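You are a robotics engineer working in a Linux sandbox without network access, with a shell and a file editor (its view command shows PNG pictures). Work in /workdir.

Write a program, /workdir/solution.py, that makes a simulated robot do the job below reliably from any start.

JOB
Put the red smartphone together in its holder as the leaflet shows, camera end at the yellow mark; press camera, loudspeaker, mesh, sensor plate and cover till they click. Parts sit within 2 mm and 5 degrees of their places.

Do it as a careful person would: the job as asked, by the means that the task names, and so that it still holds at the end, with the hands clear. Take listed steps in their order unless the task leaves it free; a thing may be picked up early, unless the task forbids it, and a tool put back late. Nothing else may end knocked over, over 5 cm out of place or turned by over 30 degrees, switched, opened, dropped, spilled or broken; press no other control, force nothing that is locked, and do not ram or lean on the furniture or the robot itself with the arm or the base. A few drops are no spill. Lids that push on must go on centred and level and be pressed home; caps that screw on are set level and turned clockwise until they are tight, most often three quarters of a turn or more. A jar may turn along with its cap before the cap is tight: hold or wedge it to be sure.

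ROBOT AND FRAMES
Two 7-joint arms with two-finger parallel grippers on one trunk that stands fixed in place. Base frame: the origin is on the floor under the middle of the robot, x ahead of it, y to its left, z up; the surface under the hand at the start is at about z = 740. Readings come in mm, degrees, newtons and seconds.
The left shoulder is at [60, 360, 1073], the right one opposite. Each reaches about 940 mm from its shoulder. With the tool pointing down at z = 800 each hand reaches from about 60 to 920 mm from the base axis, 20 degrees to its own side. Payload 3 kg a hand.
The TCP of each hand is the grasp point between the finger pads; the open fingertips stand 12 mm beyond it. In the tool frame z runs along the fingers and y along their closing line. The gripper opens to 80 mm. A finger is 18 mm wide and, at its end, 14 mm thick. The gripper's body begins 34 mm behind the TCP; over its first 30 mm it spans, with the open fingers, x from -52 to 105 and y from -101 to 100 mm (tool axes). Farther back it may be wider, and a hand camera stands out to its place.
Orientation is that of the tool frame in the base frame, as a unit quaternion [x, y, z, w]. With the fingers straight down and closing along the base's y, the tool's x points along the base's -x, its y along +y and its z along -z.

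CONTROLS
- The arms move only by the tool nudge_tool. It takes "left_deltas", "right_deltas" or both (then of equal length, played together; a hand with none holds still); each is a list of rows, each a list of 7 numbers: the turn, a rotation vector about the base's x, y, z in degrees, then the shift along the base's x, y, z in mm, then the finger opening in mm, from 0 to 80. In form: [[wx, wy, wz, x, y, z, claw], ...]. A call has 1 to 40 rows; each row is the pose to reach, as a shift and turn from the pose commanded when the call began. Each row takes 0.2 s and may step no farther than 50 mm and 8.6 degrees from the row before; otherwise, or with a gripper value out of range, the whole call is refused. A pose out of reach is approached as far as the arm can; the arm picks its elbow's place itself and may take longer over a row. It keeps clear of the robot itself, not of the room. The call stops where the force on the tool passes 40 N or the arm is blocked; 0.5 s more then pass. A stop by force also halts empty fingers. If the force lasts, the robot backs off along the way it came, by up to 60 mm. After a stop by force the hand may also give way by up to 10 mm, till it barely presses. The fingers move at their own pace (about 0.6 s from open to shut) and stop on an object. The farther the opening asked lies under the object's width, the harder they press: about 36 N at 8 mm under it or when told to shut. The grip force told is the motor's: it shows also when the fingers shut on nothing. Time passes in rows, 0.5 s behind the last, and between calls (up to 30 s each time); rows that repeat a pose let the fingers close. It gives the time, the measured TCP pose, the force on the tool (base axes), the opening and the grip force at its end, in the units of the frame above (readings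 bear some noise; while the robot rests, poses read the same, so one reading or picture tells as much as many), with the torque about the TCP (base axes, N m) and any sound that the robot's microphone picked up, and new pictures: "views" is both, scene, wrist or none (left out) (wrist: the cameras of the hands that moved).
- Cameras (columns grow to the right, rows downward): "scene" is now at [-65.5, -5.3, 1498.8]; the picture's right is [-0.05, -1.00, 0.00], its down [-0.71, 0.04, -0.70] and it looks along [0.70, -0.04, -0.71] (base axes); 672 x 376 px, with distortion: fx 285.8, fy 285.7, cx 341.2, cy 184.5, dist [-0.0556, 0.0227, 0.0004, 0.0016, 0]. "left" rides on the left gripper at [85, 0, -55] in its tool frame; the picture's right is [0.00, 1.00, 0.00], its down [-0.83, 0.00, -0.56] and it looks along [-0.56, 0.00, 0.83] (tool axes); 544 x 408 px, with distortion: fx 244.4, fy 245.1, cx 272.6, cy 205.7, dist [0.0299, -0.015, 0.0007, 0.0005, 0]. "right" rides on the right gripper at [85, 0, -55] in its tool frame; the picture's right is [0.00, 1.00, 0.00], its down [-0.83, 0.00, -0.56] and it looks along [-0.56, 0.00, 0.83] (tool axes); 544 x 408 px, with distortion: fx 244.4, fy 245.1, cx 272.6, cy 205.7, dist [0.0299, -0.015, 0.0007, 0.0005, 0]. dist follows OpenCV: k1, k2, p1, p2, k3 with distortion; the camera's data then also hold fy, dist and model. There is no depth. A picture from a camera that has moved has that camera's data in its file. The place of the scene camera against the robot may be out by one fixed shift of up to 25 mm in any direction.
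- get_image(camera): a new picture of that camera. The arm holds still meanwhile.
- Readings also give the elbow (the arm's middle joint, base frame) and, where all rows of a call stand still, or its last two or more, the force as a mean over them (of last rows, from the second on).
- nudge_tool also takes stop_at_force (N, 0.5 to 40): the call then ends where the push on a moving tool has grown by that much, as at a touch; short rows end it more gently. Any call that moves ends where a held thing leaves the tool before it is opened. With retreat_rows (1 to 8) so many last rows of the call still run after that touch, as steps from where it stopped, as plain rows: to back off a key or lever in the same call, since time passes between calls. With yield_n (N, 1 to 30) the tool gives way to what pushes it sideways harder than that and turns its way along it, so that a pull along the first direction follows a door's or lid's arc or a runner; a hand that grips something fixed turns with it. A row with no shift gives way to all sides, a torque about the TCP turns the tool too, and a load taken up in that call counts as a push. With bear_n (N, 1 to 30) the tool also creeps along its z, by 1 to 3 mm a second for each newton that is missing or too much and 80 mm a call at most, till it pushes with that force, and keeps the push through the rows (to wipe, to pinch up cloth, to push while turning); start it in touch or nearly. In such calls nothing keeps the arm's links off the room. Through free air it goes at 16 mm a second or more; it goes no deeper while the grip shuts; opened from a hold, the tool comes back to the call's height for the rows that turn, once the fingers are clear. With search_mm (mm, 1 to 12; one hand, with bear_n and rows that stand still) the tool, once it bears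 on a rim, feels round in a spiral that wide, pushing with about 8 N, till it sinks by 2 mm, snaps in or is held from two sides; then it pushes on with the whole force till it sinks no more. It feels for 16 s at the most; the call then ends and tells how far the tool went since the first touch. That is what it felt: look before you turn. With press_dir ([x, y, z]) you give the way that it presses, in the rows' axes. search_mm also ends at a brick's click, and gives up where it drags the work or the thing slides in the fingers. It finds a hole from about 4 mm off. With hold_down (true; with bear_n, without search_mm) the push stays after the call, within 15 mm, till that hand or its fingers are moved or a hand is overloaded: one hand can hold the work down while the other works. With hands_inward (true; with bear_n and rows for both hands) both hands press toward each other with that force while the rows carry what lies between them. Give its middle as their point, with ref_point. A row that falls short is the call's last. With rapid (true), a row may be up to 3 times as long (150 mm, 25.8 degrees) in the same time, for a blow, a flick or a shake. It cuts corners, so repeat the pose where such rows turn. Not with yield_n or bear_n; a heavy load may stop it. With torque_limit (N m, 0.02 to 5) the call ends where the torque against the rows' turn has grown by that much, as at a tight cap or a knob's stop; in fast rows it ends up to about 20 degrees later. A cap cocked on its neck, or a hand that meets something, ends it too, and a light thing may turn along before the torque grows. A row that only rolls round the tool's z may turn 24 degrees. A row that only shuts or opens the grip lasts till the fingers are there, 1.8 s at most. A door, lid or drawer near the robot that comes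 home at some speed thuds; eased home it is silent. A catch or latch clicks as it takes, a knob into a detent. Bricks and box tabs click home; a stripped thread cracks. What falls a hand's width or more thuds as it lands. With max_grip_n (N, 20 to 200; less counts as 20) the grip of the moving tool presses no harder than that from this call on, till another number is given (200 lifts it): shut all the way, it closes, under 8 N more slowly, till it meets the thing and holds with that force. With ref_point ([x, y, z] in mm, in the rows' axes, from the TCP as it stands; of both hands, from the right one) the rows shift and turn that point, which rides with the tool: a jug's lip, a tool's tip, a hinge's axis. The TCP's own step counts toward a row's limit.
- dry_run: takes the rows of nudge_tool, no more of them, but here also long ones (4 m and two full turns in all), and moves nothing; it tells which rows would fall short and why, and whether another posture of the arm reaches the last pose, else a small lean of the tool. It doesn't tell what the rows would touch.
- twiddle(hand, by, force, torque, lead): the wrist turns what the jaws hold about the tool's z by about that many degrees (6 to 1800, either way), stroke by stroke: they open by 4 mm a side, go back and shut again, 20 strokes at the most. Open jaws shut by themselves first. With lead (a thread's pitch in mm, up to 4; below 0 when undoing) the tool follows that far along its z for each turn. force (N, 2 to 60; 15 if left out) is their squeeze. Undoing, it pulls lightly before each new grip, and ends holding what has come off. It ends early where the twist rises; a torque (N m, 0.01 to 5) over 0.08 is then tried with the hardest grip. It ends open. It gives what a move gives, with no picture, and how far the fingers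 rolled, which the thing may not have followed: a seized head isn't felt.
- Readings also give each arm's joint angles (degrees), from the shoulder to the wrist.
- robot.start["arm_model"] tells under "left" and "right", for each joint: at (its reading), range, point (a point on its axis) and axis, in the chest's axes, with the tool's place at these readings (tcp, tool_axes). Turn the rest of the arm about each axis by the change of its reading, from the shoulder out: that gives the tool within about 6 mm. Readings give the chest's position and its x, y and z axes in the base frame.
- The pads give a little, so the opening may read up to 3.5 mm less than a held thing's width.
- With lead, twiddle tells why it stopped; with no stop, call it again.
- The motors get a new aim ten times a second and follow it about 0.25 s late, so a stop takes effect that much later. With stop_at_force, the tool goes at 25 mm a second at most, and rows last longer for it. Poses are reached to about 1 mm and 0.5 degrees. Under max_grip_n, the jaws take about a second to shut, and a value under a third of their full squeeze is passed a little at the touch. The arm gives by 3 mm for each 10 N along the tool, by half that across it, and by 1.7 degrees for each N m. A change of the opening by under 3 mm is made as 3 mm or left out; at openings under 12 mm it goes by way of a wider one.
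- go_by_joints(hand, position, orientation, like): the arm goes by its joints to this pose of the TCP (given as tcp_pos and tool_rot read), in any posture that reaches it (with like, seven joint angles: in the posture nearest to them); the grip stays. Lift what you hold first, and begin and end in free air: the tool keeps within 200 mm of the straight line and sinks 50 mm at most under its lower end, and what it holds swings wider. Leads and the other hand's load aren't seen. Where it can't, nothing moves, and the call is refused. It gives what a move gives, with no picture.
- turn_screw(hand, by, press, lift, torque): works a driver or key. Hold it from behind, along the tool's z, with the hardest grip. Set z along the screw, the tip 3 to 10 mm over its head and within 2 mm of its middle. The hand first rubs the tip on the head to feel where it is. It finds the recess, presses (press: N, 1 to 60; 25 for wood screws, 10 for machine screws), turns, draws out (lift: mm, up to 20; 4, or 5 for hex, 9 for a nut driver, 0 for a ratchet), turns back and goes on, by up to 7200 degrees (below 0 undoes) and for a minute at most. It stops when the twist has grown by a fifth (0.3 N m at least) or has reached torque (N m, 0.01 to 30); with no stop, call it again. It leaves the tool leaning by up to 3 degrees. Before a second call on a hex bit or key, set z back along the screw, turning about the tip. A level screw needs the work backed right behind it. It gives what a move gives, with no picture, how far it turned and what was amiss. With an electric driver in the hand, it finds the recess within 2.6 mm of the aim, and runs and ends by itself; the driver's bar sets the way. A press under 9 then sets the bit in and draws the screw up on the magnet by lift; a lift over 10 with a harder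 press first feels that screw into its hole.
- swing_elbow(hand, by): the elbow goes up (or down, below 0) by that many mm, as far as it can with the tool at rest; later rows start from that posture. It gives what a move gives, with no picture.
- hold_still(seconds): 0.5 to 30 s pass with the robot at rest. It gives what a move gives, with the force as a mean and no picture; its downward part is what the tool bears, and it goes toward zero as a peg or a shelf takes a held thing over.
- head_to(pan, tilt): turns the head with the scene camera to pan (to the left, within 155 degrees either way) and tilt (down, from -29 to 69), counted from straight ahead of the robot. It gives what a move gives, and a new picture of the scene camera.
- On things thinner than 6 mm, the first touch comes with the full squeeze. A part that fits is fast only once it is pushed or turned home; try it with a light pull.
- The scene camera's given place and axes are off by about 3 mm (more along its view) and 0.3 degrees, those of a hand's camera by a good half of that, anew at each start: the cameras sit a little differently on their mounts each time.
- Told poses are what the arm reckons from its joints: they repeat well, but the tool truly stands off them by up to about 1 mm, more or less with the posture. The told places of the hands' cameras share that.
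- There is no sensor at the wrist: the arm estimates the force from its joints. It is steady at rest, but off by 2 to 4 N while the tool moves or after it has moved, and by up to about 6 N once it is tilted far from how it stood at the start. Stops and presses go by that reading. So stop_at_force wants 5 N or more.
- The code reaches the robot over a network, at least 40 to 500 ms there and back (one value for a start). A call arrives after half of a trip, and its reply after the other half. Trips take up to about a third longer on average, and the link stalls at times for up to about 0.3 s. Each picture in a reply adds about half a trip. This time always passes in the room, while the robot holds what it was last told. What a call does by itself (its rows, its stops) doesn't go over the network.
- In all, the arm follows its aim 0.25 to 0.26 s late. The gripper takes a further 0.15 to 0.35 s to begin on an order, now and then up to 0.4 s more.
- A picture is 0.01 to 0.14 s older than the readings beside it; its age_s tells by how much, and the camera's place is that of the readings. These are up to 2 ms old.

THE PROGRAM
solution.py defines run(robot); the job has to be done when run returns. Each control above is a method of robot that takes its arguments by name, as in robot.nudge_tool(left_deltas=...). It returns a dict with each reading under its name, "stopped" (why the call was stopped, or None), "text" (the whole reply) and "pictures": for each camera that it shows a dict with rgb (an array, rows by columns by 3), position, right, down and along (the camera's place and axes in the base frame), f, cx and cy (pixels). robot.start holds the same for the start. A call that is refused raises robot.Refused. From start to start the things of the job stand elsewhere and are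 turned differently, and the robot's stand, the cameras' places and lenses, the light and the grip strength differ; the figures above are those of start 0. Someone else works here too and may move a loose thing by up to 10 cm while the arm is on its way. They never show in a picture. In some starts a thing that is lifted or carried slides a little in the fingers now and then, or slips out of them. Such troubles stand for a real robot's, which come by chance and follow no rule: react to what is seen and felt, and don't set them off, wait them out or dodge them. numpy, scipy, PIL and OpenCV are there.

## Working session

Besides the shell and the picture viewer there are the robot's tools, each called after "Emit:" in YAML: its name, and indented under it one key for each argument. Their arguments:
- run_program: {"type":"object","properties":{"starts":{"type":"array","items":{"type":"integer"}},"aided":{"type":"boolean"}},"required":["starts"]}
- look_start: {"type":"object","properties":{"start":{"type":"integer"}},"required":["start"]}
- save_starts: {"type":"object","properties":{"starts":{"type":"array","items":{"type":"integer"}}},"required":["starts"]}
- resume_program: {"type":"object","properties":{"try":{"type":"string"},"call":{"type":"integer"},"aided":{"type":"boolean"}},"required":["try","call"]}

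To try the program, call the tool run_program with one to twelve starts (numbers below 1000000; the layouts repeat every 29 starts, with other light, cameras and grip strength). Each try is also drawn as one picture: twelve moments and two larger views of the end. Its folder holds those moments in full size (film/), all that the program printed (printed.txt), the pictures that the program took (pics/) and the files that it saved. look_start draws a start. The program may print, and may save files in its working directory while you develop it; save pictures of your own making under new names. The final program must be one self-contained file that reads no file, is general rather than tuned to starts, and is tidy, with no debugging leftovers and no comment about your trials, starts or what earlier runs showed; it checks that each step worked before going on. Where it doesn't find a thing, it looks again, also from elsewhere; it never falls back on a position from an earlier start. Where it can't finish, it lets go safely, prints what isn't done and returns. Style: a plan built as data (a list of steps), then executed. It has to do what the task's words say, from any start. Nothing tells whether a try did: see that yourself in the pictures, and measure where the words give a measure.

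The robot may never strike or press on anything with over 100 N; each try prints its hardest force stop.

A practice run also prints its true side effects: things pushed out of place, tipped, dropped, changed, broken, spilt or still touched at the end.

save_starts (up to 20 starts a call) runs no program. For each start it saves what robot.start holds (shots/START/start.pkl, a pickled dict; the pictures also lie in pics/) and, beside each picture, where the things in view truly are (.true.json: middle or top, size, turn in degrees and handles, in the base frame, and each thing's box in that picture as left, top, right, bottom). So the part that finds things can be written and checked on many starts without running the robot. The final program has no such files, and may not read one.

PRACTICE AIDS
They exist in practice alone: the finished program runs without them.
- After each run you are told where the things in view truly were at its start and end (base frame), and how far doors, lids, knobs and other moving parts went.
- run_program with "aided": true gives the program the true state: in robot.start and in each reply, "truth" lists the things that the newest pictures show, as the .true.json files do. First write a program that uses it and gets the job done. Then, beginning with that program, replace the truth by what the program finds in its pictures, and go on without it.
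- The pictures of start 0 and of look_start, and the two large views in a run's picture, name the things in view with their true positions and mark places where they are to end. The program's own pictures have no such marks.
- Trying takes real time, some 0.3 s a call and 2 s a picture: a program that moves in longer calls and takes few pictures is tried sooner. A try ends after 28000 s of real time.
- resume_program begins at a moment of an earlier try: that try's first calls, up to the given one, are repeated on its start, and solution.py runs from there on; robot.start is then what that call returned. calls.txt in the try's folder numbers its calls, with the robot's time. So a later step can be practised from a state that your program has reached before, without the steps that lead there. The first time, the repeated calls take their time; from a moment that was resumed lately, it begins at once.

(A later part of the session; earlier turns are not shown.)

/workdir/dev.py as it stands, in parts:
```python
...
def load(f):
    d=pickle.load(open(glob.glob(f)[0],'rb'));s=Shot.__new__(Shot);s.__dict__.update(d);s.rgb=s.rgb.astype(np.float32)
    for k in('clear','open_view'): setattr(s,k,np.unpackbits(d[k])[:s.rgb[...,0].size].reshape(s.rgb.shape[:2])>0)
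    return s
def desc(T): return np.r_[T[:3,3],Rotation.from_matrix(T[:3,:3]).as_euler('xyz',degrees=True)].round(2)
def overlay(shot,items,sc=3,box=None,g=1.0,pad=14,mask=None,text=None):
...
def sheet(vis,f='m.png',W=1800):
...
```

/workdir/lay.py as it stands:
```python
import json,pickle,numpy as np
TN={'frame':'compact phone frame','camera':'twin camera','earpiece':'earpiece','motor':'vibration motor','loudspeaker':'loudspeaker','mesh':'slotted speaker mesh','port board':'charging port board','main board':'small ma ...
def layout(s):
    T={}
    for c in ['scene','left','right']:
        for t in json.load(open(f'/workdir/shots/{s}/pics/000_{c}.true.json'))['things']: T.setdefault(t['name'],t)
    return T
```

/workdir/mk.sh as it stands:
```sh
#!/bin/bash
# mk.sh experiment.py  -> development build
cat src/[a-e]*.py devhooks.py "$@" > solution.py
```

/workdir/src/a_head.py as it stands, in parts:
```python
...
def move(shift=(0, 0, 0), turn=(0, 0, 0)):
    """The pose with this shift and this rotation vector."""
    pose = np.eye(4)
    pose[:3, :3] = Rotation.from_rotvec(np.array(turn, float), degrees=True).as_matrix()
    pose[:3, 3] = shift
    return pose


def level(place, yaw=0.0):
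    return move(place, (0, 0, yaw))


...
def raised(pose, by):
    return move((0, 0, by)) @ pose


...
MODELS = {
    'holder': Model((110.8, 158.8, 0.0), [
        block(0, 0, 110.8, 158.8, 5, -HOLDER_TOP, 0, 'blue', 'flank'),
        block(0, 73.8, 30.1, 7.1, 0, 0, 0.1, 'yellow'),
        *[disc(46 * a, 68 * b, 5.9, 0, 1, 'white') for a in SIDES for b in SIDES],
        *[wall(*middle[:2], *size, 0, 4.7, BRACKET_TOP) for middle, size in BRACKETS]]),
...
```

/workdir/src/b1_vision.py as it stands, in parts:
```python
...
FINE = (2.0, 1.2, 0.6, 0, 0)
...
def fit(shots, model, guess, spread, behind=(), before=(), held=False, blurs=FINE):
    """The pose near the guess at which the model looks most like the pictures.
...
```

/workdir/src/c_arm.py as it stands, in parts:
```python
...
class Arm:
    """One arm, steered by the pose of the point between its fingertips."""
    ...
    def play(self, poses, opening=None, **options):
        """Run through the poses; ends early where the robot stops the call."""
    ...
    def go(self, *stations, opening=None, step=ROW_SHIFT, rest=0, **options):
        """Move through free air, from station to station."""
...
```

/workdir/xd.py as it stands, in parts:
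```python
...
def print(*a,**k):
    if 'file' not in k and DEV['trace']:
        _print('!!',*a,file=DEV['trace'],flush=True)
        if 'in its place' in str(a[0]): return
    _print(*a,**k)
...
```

View /workdir/m.png

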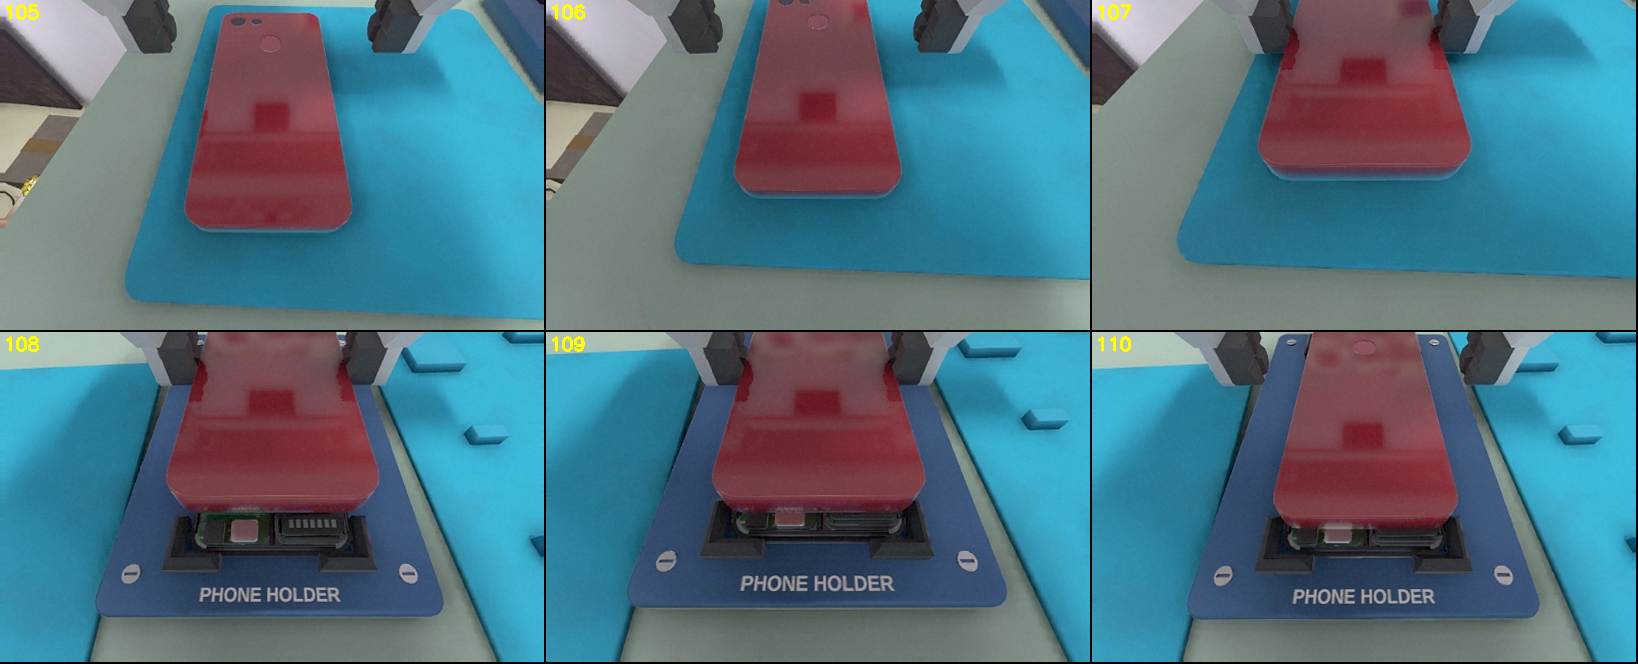

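```bash
cd /workdir; cat > t10.py <<'E'
from dev import *
M=MODELS['cover']
def P(v): 
    T=np.eye(4);T[:3,3]=v[:3];T[:3,:3]=Rotation.from_euler('xyz',v[3:],degrees=True).as_matrix();return T
vis=[]
for n,fitp,tr in ((105,[706.47,166.66,743.33,2.81,-2.54,-83.98],[714,167,743,0,0,-84]),(106,[708.74,167.09,742.57,1.5,0.57,-83.74],[714,167,743,0,0,-84]),(103,[850.54,100.44,738.98,0.33,0.89,10.94],[851,99,740,0,0,11])):
    s=load(f'runs/019_start2/s{n}_*')
    for v in (fitp,tr):
        vis.append(overlay(s,[(M,P(v))],sc=2,text=str(n)))
        print(n,fit([s],M,P(v),[0]*6,blurs=[0]).score, (lambda f:(desc(f.pose),f.score))(fit([s],M,P(v),[3,3,3,6,6,8],blurs=FINE)))
sheet(vis,W=1500)
E
python t10.py
```

```text
105 0.36560810467825033 (array([707.73, 166.76, 743.33,   2.68,   0.19, -83.85]), np.float64(0.4449032918701923))
105 0.6028807270089671 (array([713.62, 167.46, 742.5 ,   0.04,  -0.04, -83.71]), np.float64(0.8304068833423747))
106 0.5120871095101733 (array([709.59, 167.44, 742.37,   1.07,   0.24, -83.64]), np.float64(0.5816208760421084))
106 0.08242552548030324 (array([714.28, 167.99, 741.57,  -0.68,   0.11, -83.57]), np.float64(0.7287142776399629))
103 0.5661823630456351 (array([850.57, 100.09, 738.91,   0.38,   0.46,  10.9 ]), np.float64(0.5922110174469875))
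103 0.10949769356801375 (array([850.69,  99.18, 738.66,   0.47,  -0.1 ,  10.76]), np.float64(0.535540061123466))
```

View /workdir/m.png

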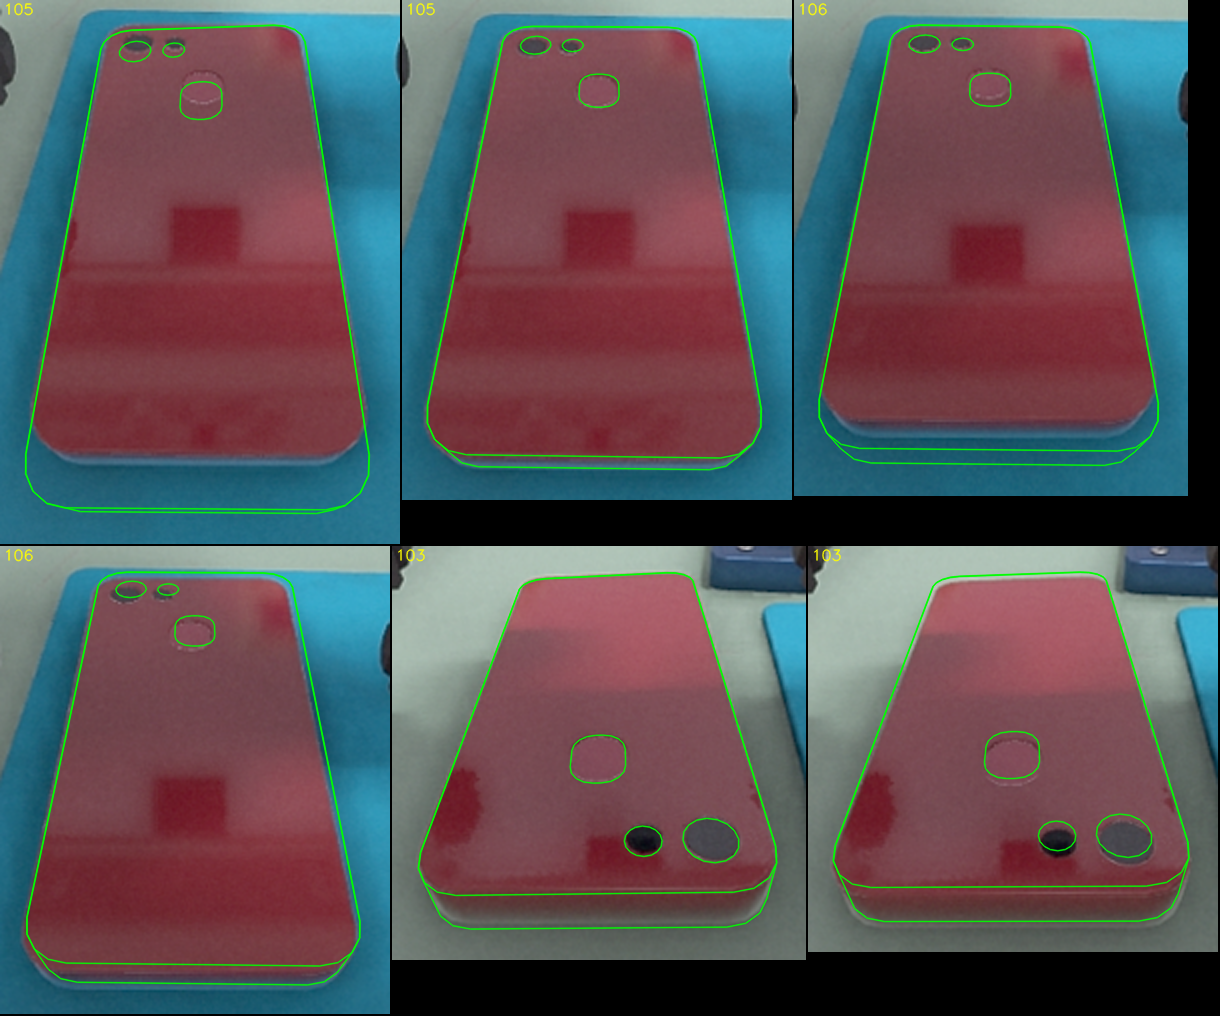

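```bash
cd /workdir; cat > x8.py <<'E'

def run(robot):
    L,R=Arm(robot,'left'),Arm(robot,'right')
    R.go(R.rest)
    for opening in (0,30):
        out=[]
        for lean in (0,10,20,30,38,0,-10,-18):
            tips=level((620,-30,740))@move(turn=(0,lean,0))
            L.go(raised(tips,14),opening=opening,rest=3)
            L.go(raised(tips,8))
            L.play([L.aim]*12,bear_n=5,press_dir=[0,0,-1])
            out.append((lean,round(L.tips[2,3]-740,2),round(L.reply['left_ft_force'][2],1)))
            L.go(raised(L.tips,14))
        print(opening,[(a,float(b),float(c)) for a,b,c in out])
E
./mk.sh x8.py; python - <<'E'
import json
d=json.load(open('/workdir/shots/0/pics/000_scene.true.json')) if False else None
E
ls shots/0 shots/0/pics 2>/dev/null | head; python lay.py 2>/dev/null | head -5
```

```text
shots/0:
pics
start.pkl

shots/0/pics:
000_left.json
000_left.png
000_left.true.json
000_right.json
000_right.png
```

Emit:
run_program:
  starts: [0]
  aided: true

```text
start 0: the program crashed; ended at 35 s after 23 calls; force stops 0; side effects: none; picture: runs/020_start0/film.png
truly, at the start (base frame, mm): compact phone frame middle [814.0, 185.0, 752.0], turned -95.0 degrees; earpiece middle [643.0, -254.0, 752.0], turned -87.0 degrees; vibration motor middle [593.0, -254.0, 752.0], turned -93.0 degrees; charging port board middle [695.0, -254.0, 752.0], turned -93.0 degrees; small main board middle [801.0, -255.0, 752.0], turned -88.0 degrees; compact battery middle [785.0, -173.0, 753.0], turned -92.0 degrees; twin camera middle [711.0, -172.0, 753.0], turned -94.0 degrees; loudspeaker middle [655.0, -172.0, 752.0], turned -87.0 degrees; slotted speaker mesh middle [599.0, -172.0, 751.0], turned -90.0 degrees; fingerprint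 sensor plate middle [747.0, -255.0, 750.0], turned -92.0 degrees; compact back cover middle [630.0, 78.0, 745.0], turned 35.0 degrees; new small screen middle [640.0, -370.0, 752.0], turned -90.0 degrees; parts mat middle [728.0, -370.0, 745.0], turned -90.0 degrees; parts mat middle [695.0, -214.0, 745.0], turned -90.0 degrees; keypad middle [712.0, -505.0, 762.0], turned -90.0 degrees; front cover middle [738.0, -505.0, 760.0], turned -90.0 degrees
truly, at the end (base frame, mm): compact phone frame middle [814.0, 185.0, 752.0], turned -95.0 degrees; earpiece middle [643.0, -254.0, 752.0], turned -87.0 degrees; vibration motor middle [593.0, -254.0, 752.0], turned -93.0 degrees; charging port board middle [695.0, -254.0, 752.0], turned -93.0 degrees; small main board middle [801.0, -255.0, 752.0], turned -88.0 degrees; compact battery middle [785.0, -173.0, 753.0], turned -92.0 degrees; twin camera middle [711.0, -172.0, 753.0], turned -94.0 degrees; loudspeaker middle [655.0, -172.0, 752.0], turned -87.0 degrees; slotted speaker mesh middle [599.0, -172.0, 751.0], turned -90.0 degrees; fingerprint sensor plate middle [747.0, -255.0, 750.0], turned -92.0 degrees; compact back cover middle [630.0, 78.0, 745.0], turned 35.0 degrees; parts mat middle [695.0, -214.0, 745.0], turned -90.0 degrees; parts mat middle [809.0, 141.0, 745.0], turned -97.0 degrees; new small screen middle [640.0, -370.0, 752.0], turned -90.0 degrees; keypad middle [712.0, -505.0, 762.0], turned -90.0 degrees; front cover middle [738.0, -505.0, 760.0], turned -90.0 degrees
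Traceback (most recent call last):
  File "solution.py", line 1273, in run
    L.go(raised(tips,14),opening=opening,rest=3)
    ~~~~^^^^^^^^^^^^^^^^^^^^^^^^^^^^^^^^^^^^^^^^
  File "solution.py", line 597, in go
    raise Trouble(f'the {self.side} arm fell short')
<run_path>.Trouble: the left arm fell short
```

```bash
cd /workdir; cat > x8.py <<'E'

def run(robot):
    L,R=Arm(robot,'left'),Arm(robot,'right')
    R.go(R.rest)
    for opening in (0,24):
        out=[]
        for lean in (0,10,20,30,0,-10,-15):
            tips=level((747,-30,752))@move(turn=(0,lean,0))
            try:
                L.go(raised(tips,14),opening=opening,rest=3)
                L.go(raised(tips,8))
                L.play([L.aim]*12,bear_n=5,press_dir=[0,0,-1])
                out.append((lean,round(L.tips[2,3]-752,2),round(L.reply['left_ft_force'][2],1)))
                L.go(raised(L.tips,14))
            except Trouble as t: print(lean,t,desc(L.tips))
        print(opening,[(a,float(b),float(c)) for a,b,c in out])
E
./mk.sh x8.py
```

```text
(no output)
```

Emit:
run_program:
  starts: [0]
  aided: true

```text
start 0: the program crashed; ended at 14 s after 10 calls; force stops 0; side effects: none; picture: runs/021_start0/film.png
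truly, at the start (base frame, mm): compact phone frame middle [814.0, 185.0, 752.0], turned -95.0 degrees; earpiece middle [643.0, -254.0, 752.0], turned -87.0 degrees; vibration motor middle [593.0, -254.0, 752.0], turned -93.0 degrees; charging port board middle [695.0, -254.0, 752.0], turned -93.0 degrees; small main board middle [801.0, -255.0, 752.0], turned -88.0 degrees; compact battery middle [785.0, -173.0, 753.0], turned -92.0 degrees; twin camera middle [711.0, -172.0, 753.0], turned -94.0 degrees; loudspeaker middle [655.0, -172.0, 752.0], turned -87.0 degrees; slotted speaker mesh middle [599.0, -172.0, 751.0], turned -90.0 degrees; fingerprint sensor plate middle [747.0, -255.0, 750.0], turned -92.0 degrees; compact back cover middle [630.0, 78.0, 745.0], turned 35.0 degrees; new small screen middle [640.0, -370.0, 752.0], turned -90.0 degrees; parts mat middle [728.0, -370.0, 745.0], turned -90.0 degrees; parts mat middle [695.0, -214.0, 745.0], turned -90.0 degrees; keypad middle [712.0, -505.0, 762.0], turned -90.0 degrees; front cover middle [738.0, -505.0, 760.0], turned -90.0 degrees
truly, at the end (base frame, mm): compact phone frame middle [814.0, 185.0, 752.0], turned -95.0 degrees; earpiece middle [643.0, -254.0, 752.0], turned -87.0 degrees; vibration motor middle [593.0, -254.0, 752.0], turned -93.0 degrees; charging port board middle [695.0, -254.0, 752.0], turned -93.0 degrees; small main board middle [801.0, -255.0, 752.0], turned -88.0 degrees; compact battery middle [785.0, -173.0, 753.0], turned -92.0 degrees; twin camera middle [711.0, -172.0, 753.0], turned -94.0 degrees; loudspeaker middle [655.0, -172.0, 752.0], turned -87.0 degrees; slotted speaker mesh middle [599.0, -172.0, 751.0], turned -90.0 degrees; fingerprint sensor plate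 middle [747.0, -255.0, 750.0], turned -92.0 degrees; compact back cover middle [630.0, 78.0, 745.0], turned 35.0 degrees; parts mat middle [809.0, 141.0, 745.0], turned -97.0 degrees; parts mat middle [695.0, -214.0, 745.0], turned -90.0 degrees; new small screen middle [640.0, -370.0, 752.0], turned -90.0 degrees; leaflet middle [1049.0, -45.0, 873.0], turned -81.0 degrees; keypad middle [712.0, -505.0, 762.0], turned -90.0 degrees
10 the left arm fell short [729.07 -19.79 766.37  -0.03   9.76  -0.35]
Traceback (most recent call last):
  File "solution.py", line 1274, in run
    L.go(raised(tips,14),opening=opening,rest=3)
    ~~~~^^^^^^^^^^^^^^^^^^^^^^^^^^^^^^^^^^^^^^^^
  File "solution.py", line 588, in go
    self.play(poses[1:-1] + [stations[-1]] * (1 + rest), opening, **options)
    ~~~~~~~~~^^^^^^^^^^^^^^^^^^^^^^^^^^^^^^^^^^^^^^^^^^^^^^^^^^^^^^^^^^^^^^^
  File "solution.py", line 570, in play
    self.note(self.robot.nudge_tool(**{f'{self.side}_deltas': np.round(rows, 3).tolist()},
              ~~~~~~~~~~~~~~~~~~~~~^^^^^^^^^^^^^^^^^^^^^^^^^^^^^^^^^^^^^^^^^^^^^^^^^^^^^^^
Refused: row 3 steps farther than a row can; nothing moved
```

```bash
cd /workdir; cat > x8.py <<'E'

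def run(robot):
    L,R=Arm(robot,'left'),Arm(robot,'right')
    R.go(R.rest)
    L.go(level((680,30,800)))
    for yaw,leans in ((0,(0,-8,-16)),(180,(0,8,16,24,32,38))):
        out=[]
        L.go(level((680,30,800),yaw))
        for lean in leans:
            tips=level((720,-30,752),yaw)@move(turn=(0,lean,0))
            try:
                L.go(raised(tips,14),opening=0,rest=3)
                L.go(raised(tips,8))
                L.play([L.aim]*12,bear_n=5,press_dir=[0,0,-1])
                out.append((lean,round(L.tips[2,3]-752,2),round(L.reply['left_ft_force'][2],1)))
                L.go(raised(L.tips,14))
            except (Trouble,robot.Refused) as t: print(lean,t,desc(L.tips))
        print(yaw,[(a,float(b),float(c)) for a,b,c in out])
E
./mk.sh x8.py
```

```text
(no output)
```

Emit:
run_program:
  starts: [0]
  aided: true

```text
start 0: the program ran to its end; ended at 78 s after 49 calls; force stops 0; side effects: none; picture: runs/022_start0/film.png
truly, at the start (base frame, mm): compact phone frame middle [814.0, 185.0, 752.0], turned -95.0 degrees; earpiece middle [643.0, -254.0, 752.0], turned -87.0 degrees; vibration motor middle [593.0, -254.0, 752.0], turned -93.0 degrees; charging port board middle [695.0, -254.0, 752.0], turned -93.0 degrees; small main board middle [801.0, -255.0, 752.0], turned -88.0 degrees; compact battery middle [785.0, -173.0, 753.0], turned -92.0 degrees; twin camera middle [711.0, -172.0, 753.0], turned -94.0 degrees; loudspeaker middle [655.0, -172.0, 752.0], turned -87.0 degrees; slotted speaker mesh middle [599.0, -172.0, 751.0], turned -90.0 degrees; fingerprint sensor plate middle [747.0, -255.0, 750.0], turned -92.0 degrees; compact back cover middle [630.0, 78.0, 745.0], turned 35.0 degrees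; new small screen middle [640.0, -370.0, 752.0], turned -90.0 degrees; parts mat middle [728.0, -370.0, 745.0], turned -90.0 degrees; parts mat middle [695.0, -214.0, 745.0], turned -90.0 degrees; keypad middle [712.0, -505.0, 762.0], turned -90.0 degrees; front cover middle [738.0, -505.0, 760.0], turned -90.0 degrees
truly, at the end (base frame, mm): compact phone frame middle [814.0, 185.0, 752.0], turned -95.0 degrees; earpiece middle [643.0, -254.0, 752.0], turned -87.0 degrees; vibration motor middle [593.0, -254.0, 752.0], turned -93.0 degrees; charging port board middle [695.0, -254.0, 752.0], turned -93.0 degrees; small main board middle [801.0, -255.0, 752.0], turned -88.0 degrees; compact battery middle [785.0, -173.0, 753.0], turned -92.0 degrees; twin camera middle [711.0, -172.0, 753.0], turned -94.0 degrees; loudspeaker middle [655.0, -172.0, 752.0], turned -87.0 degrees; slotted speaker mesh middle [599.0, -172.0, 751.0], turned -90.0 degrees; fingerprint sensor plate middle [747.0, -255.0, 750.0], turned -92.0 degrees; compact back cover middle [630.0, 78.0, 745.0], turned 35.0 degrees; parts mat middle [695.0, -214.0, 745.0], turned -90.0 degrees; parts mat middle [809.0, 141.0, 745.0], turned -97.0 degrees; new small screen middle [640.0, -370.0, 752.0], turned -90.0 degrees; keypad middle [712.0, -505.0, 762.0], turned -90.0 degrees; leaflet middle [1049.0, -45.0, 873.0], turned -81.0 degrees
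0 [(0, 0.0, 4.0), (-8, 1.31, 5.0), (-16, 2.58, 5.8)]
180 [(0, 0.3, 4.7), (8, 1.31, 4.8), (16, 2.56, 3.9), (24, 3.76, 6.0), (32, 4.82, 6.2), (38, 5.43, 4.6)]
```

```bash
cd /workdir; cat t7.py; time python t7.py 2>&1 | cut -c1-260
```

```text
from dev import *
from lay import *
import time
H=pickle.load(open('holders.pkl','rb'))
class R: pass
def setup(s):
    r=R();r.start=pickle.load(open(f'shots/{s}/start.pkl','rb'));J=Job(r);T=layout(s)
    y=min((-30,20,70),key=lambda v:abs(v-H[s][0][1]))
    J.holder=J.frame=level((747.5,y,752),-90) if s!=28 else level((692,13,752),-45)
    for st in PLAN:
        if TN[st.part] not in T: continue
        c=T[TN[st.part]];P=level((*c['centre'][:2],740 if st.part=='cover' else 750),c['yaw']);J.sightings[st.part]=[P]
        if st.part!='cover': J.stands[st.part]=Obstacle(P,.8*MODELS[st.part].size,750);J.firm_stands.add(st.part)
    return J
def tell(st,P,g):
    if not g: return st.part[:5]+' NONE'
    if g.way is None: return st.part[:5]+f' DRAG {tilt_of(g.tips):.0f}'
    h=g.way.hold;lean=-np.degrees(np.arcsin(h[2,0]));off=h[1,3] if g.way.across else 0;tip=tilt_of(g.tips@inv(h));sw=g.way.swing
    return f"{st.part[:3]} {g.arm.side[0]}{yaw_of(h):.0f}"+(f" l{lean:.0f}" if abs(lean)>1 else '')+(f" o{off:.0f}" if off else '')+(f' SW{sw:.0f}' if sw else '')+(f" t{tip:.0f}" if tip>.5 else '')+(f" h{g.hinge}" if g.hinge!=0 else '')+(' tight' if g.opening<g.way.width+8 else '')
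if __name__=='__main__':
  for s in range(29):
    J=setup(s);out=[];t=time.time()
    for st in PLAN:
        if st.part not in J.sightings: continue
        P=J.sightings[st.part][0];g=J.choose(st,P);J.seated.add(st)
        if g: J.arm=g.arm
        out.append(tell(st,P,g))
    print(s,'; '.join(out),round(time.time()-t,1))
0 fra l90; cam r180 h8; ear r180 h6; mot r180 h7; lou r180; mes r180; por r180; mai r90; sen r90; bat r90; cov r90 0.1
1 fra l90; cam r180 h8; ear r180 h6; mot r180 h7; lou r180; mes r180; por r180; mai r90 l-5; sen r90; bat r90 l-5; cov r-90 o19 tight 0.1
2 fra l90; cam r180 h8; ear r180 h6; mot r180 h7; lou r180; mes r180; por r180; mai r90; sen r90; bat r90; cover DRAG 25 0.2
3 fra l90; cam l0; ear l0 h2; mot l0 h7; lou l0; mes l0; por r180; mai r-90 l20; sen l90 l-15; bat r90 l-5; cov l-90 0.1
4 fra l90; cam r180 h8; ear r180 h6; mot r180 h7; lou r180; mes r180; por r180; mai r90; sen r90; bat r90; cov r-90 l5 o38 0.3
5 fra l90; cam l0 l-15 t2; ear l0 l-10 h4; mot r180 h9; lou r180; mes r180; por r180; mai r90 l-10; sen r90 l-10; bat r90; cov r-90 0.1
6 fra l90; cam r180 h8; ear r180 h6; mot r180 h7; lou r180; mes r180; por r180; mai r90 l-5; sen r90; bat r90 l-5; cov r-90 0.1
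7 fra l90; cam r180 h8; ear r180 h6; mot r180 h7; lou r180; mes r180; por r180; mai r90; sen r90; bat r90; cov r-90 0.1
8 fra l90; cam r180 l-10 h10; ear r180 l-5 h10; mot r180 l-5 h7; lou r180; mes r180; por r180; mai r90 l-10; sen r90 l-10; bat r90; cov r90 0.1
9 fra l90; cam r180 h8; ear r180 h6; mot r180 h7; lou r180; mes r180; por r180; mai r90; sen r90; bat r90; cov r90 0.1
10 fra l90; cam r180 h8; ear r180 h6; mot r180 h7; lou r180; mes r180; por r180; mai r90; sen r90; bat r90; cov l90 l-10 tight 0.1
11 fra l90; cam r180 h8; ear r180 h6; mot r180 h7; lou r180; mes r180; por r180; mai r90; sen r90; bat r90; cov l-90 l-15 o38 hNone 0.2
12 fra l90; cam r180 h8; ear r180 h6; mot r180 h7; lou r180; mes r180; por r180; mai r90; sen r90; bat r90; cov r-90 l30 o-48 SW-20 hNone 0.1
13 fra l90; cam l0; ear l0 h2; mot l0 h7; lou l0; mes l0; por r180; mai r-90 l20; sen r-90 l20; bat r90 l-5; cov l90 o38 tight 0.1
14 fra l90; cam r180 h8; ear r180 h6; mot r180 h7; lou r180; mes r180; por r180; mai r90 l-5; sen r90; bat r90 l-5; cov l90 0.1
15 fra l90; cam l0 t6; ear l0 h2; mot l0 h7; lou l0; mes l0; por r180; mai r-90 l20; sen r-90 l20; bat r90 l-15; cov l-90 0.1
16 fra l90; cam r180 h8; ear r180 h6; mot r180 h7; lou r180; mes r180; por r180; mai r90; sen r90; bat r90; cov r-90 0.1
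17 fra l90; cam r180 h8; ear r180 h6; mot r180 h7; lou r180; mes r180; por r180; mai r90; sen r90; bat r90; cov r90 0.1
18 fra l90; cam l0; ear l0 h2; mot l0 h7; lou l0; mes l0; por r180; mai r-90 l20; sen r-90 l20; bat r90 l-5; cov l-90 0.1
19 fra l90; cam r180 h8; ear r180 h6; mot r180 h7; lou r180; mes r180; por r180; mai r90 l-5; sen r90; bat r90; cov r90 o19 0.1
20 fra l90; cam l0 l-5 t8; ear l0 l-10; mot l0 h7; lou l0; mes l0; por r180; mai r-90 l20; sen r-90 l20; bat r-90 l20; cov l-90 l-10 o-19 0.2
21 fra l90; cam l0 l-10 h2; ear l0 l-5 h6; mot r180 h9; lou r180; mes r180; por r180; mai r90 l-10; sen r90 l-10; bat r90; cov r90 0.1
22 fra l90; cam r180 h8; ear r180 h6; mot r180 h7; lou r180; mes r180; por r180; mai r90 l-5; sen r90; bat r90 l-5; cov l-90 l25 o38 0.4
23 fra l90; cam r180 h8; ear r180 h6; mot r180 h7; lou r180; mes r180; por r180; mai r90 l-5; sen r90; bat r90 l-5; cov r-90 0.1
24 fra l90; cam r180 h8; ear r180 h6; mot r180 h7; lou r180; mes r180; por r180; mai r90 l-5; sen r90; bat r90 l-5; cov r-90 0.1
25 fra l90; cam r180 h8; ear r180 h6; mot r180 h7; lou r180; mes r180; por r180; mai r90; sen r90; bat r90; cov r-90 o-19 0.1
26 fra l90; cam l0; ear l0 h2; mot l0 h7; lou l0; mes l0; por r180; mai r-90 l20; sen l90 l-15; bat r90 l-5; cov l-90 0.1
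27 fra l90; cam r180 h8; ear r180 h6; mot r180 h7; lou r180; mes r180; por r180; mai r90; sen r90; bat r90; cov r90 0.1
28 fra l90; cam r0; ear r0; mot r0 h7; lou r0; mes r0; por r0; mai r-90 l30 SW-10; sen r90 l-10; bat r90 l-10; cov r-90 0.1
real	0m4.166s
user	0m4.042s
sys	0m0.073s
```

```bash
cd /workdir; cp -r src old/src3; python - <<'E'
from lay import *
import numpy as np
for s in range(29):
    T=layout(s);o=[]
    for n,t in T.items():
        c=t['centre']
        if 480<c[0]<680 and -120<c[1]<200 or (n not in TN.values() and abs(c[1])<330 and 'leaflet' not in n and n!='parts mat'): o.append(f"{n[-12:]} {c[0]:.0f},{c[1]:.0f},{c[2]:.0f}")
    print(s,o)
E
cat lay.py
```

```text
0 ['t back cover 630,78,745']
1 []
2 []
3 ['loudspeaker 625,-66,752', 'speaker mesh 569,-65,751', 't back cover 598,49,745', 'small screen 640,-270,752']
4 [' phone frame 666,167,752', 'parts mat 673,124,745']
5 ['loudspeaker 671,-106,752', 'speaker mesh 615,-102,751', 't back cover 616,129,747', 'small screen 640,-320,752']
6 ['t back cover 586,29,745']
7 ['t back cover 619,57,747']
8 ['t back cover 590,79,745', 'small screen 640,-320,752']
9 [' phone frame 645,177,752', 't back cover 661,88,748', 'parts mat 653,134,745']
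10 []
11 []
12 []
13 ['loudspeaker 660,-76,752', 'speaker mesh 604,-78,751', 'small screen 640,-270,752']
14 []
15 ['speaker mesh 647,-38,751', 't back cover 602,128,745', 'small screen 640,-270,752']
16 ['t back cover 595,62,745']
17 ['t back cover 670,80,747']
18 ['loudspeaker 644,-51,752', 'speaker mesh 589,-56,751', 't back cover 582,108,745', 'small screen 640,-270,752']
19 ['t back cover 614,-13,745']
20 ['speaker mesh 656,-61,751', 'small screen 640,-270,752']
21 ['loudspeaker 656,-108,752', 'speaker mesh 600,-108,751', 't back cover 604,109,747', 'small screen 640,-320,752']
22 []
23 ['t back cover 675,106,746']
24 ['t back cover 581,14,746']
25 [' phone frame 641,181,752', 'parts mat 641,137,745']
26 ['loudspeaker 648,-45,752', 'speaker mesh 592,-40,751', 't back cover 600,144,745', 'small screen 640,-270,752']
27 ['t back cover 603,-8,745']
28 [' phone frame 526,131,752', 't back cover 531,-8,747', 'parts mat 553,97,745', 'small screen 856,-304,752']
import json,pickle,numpy as np
TN={'frame':'compact phone frame','camera':'twin camera','earpiece':'earpiece','motor':'vibration motor','loudspeaker':'loudspeaker','mesh':'slotted speaker mesh','port board':'charging port board','main board':'small main board','sensor plate':'fingerprint sensor plate','battery':'compact battery','cover':'compact back cover'}
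def layout(s):
    T={}
    for c in ['scene','left','right']:
        for t in json.load(open(f'/workdir/shots/{s}/pics/000_{c}.true.json'))['things']: T.setdefault(t['name'],t)
    return T
```

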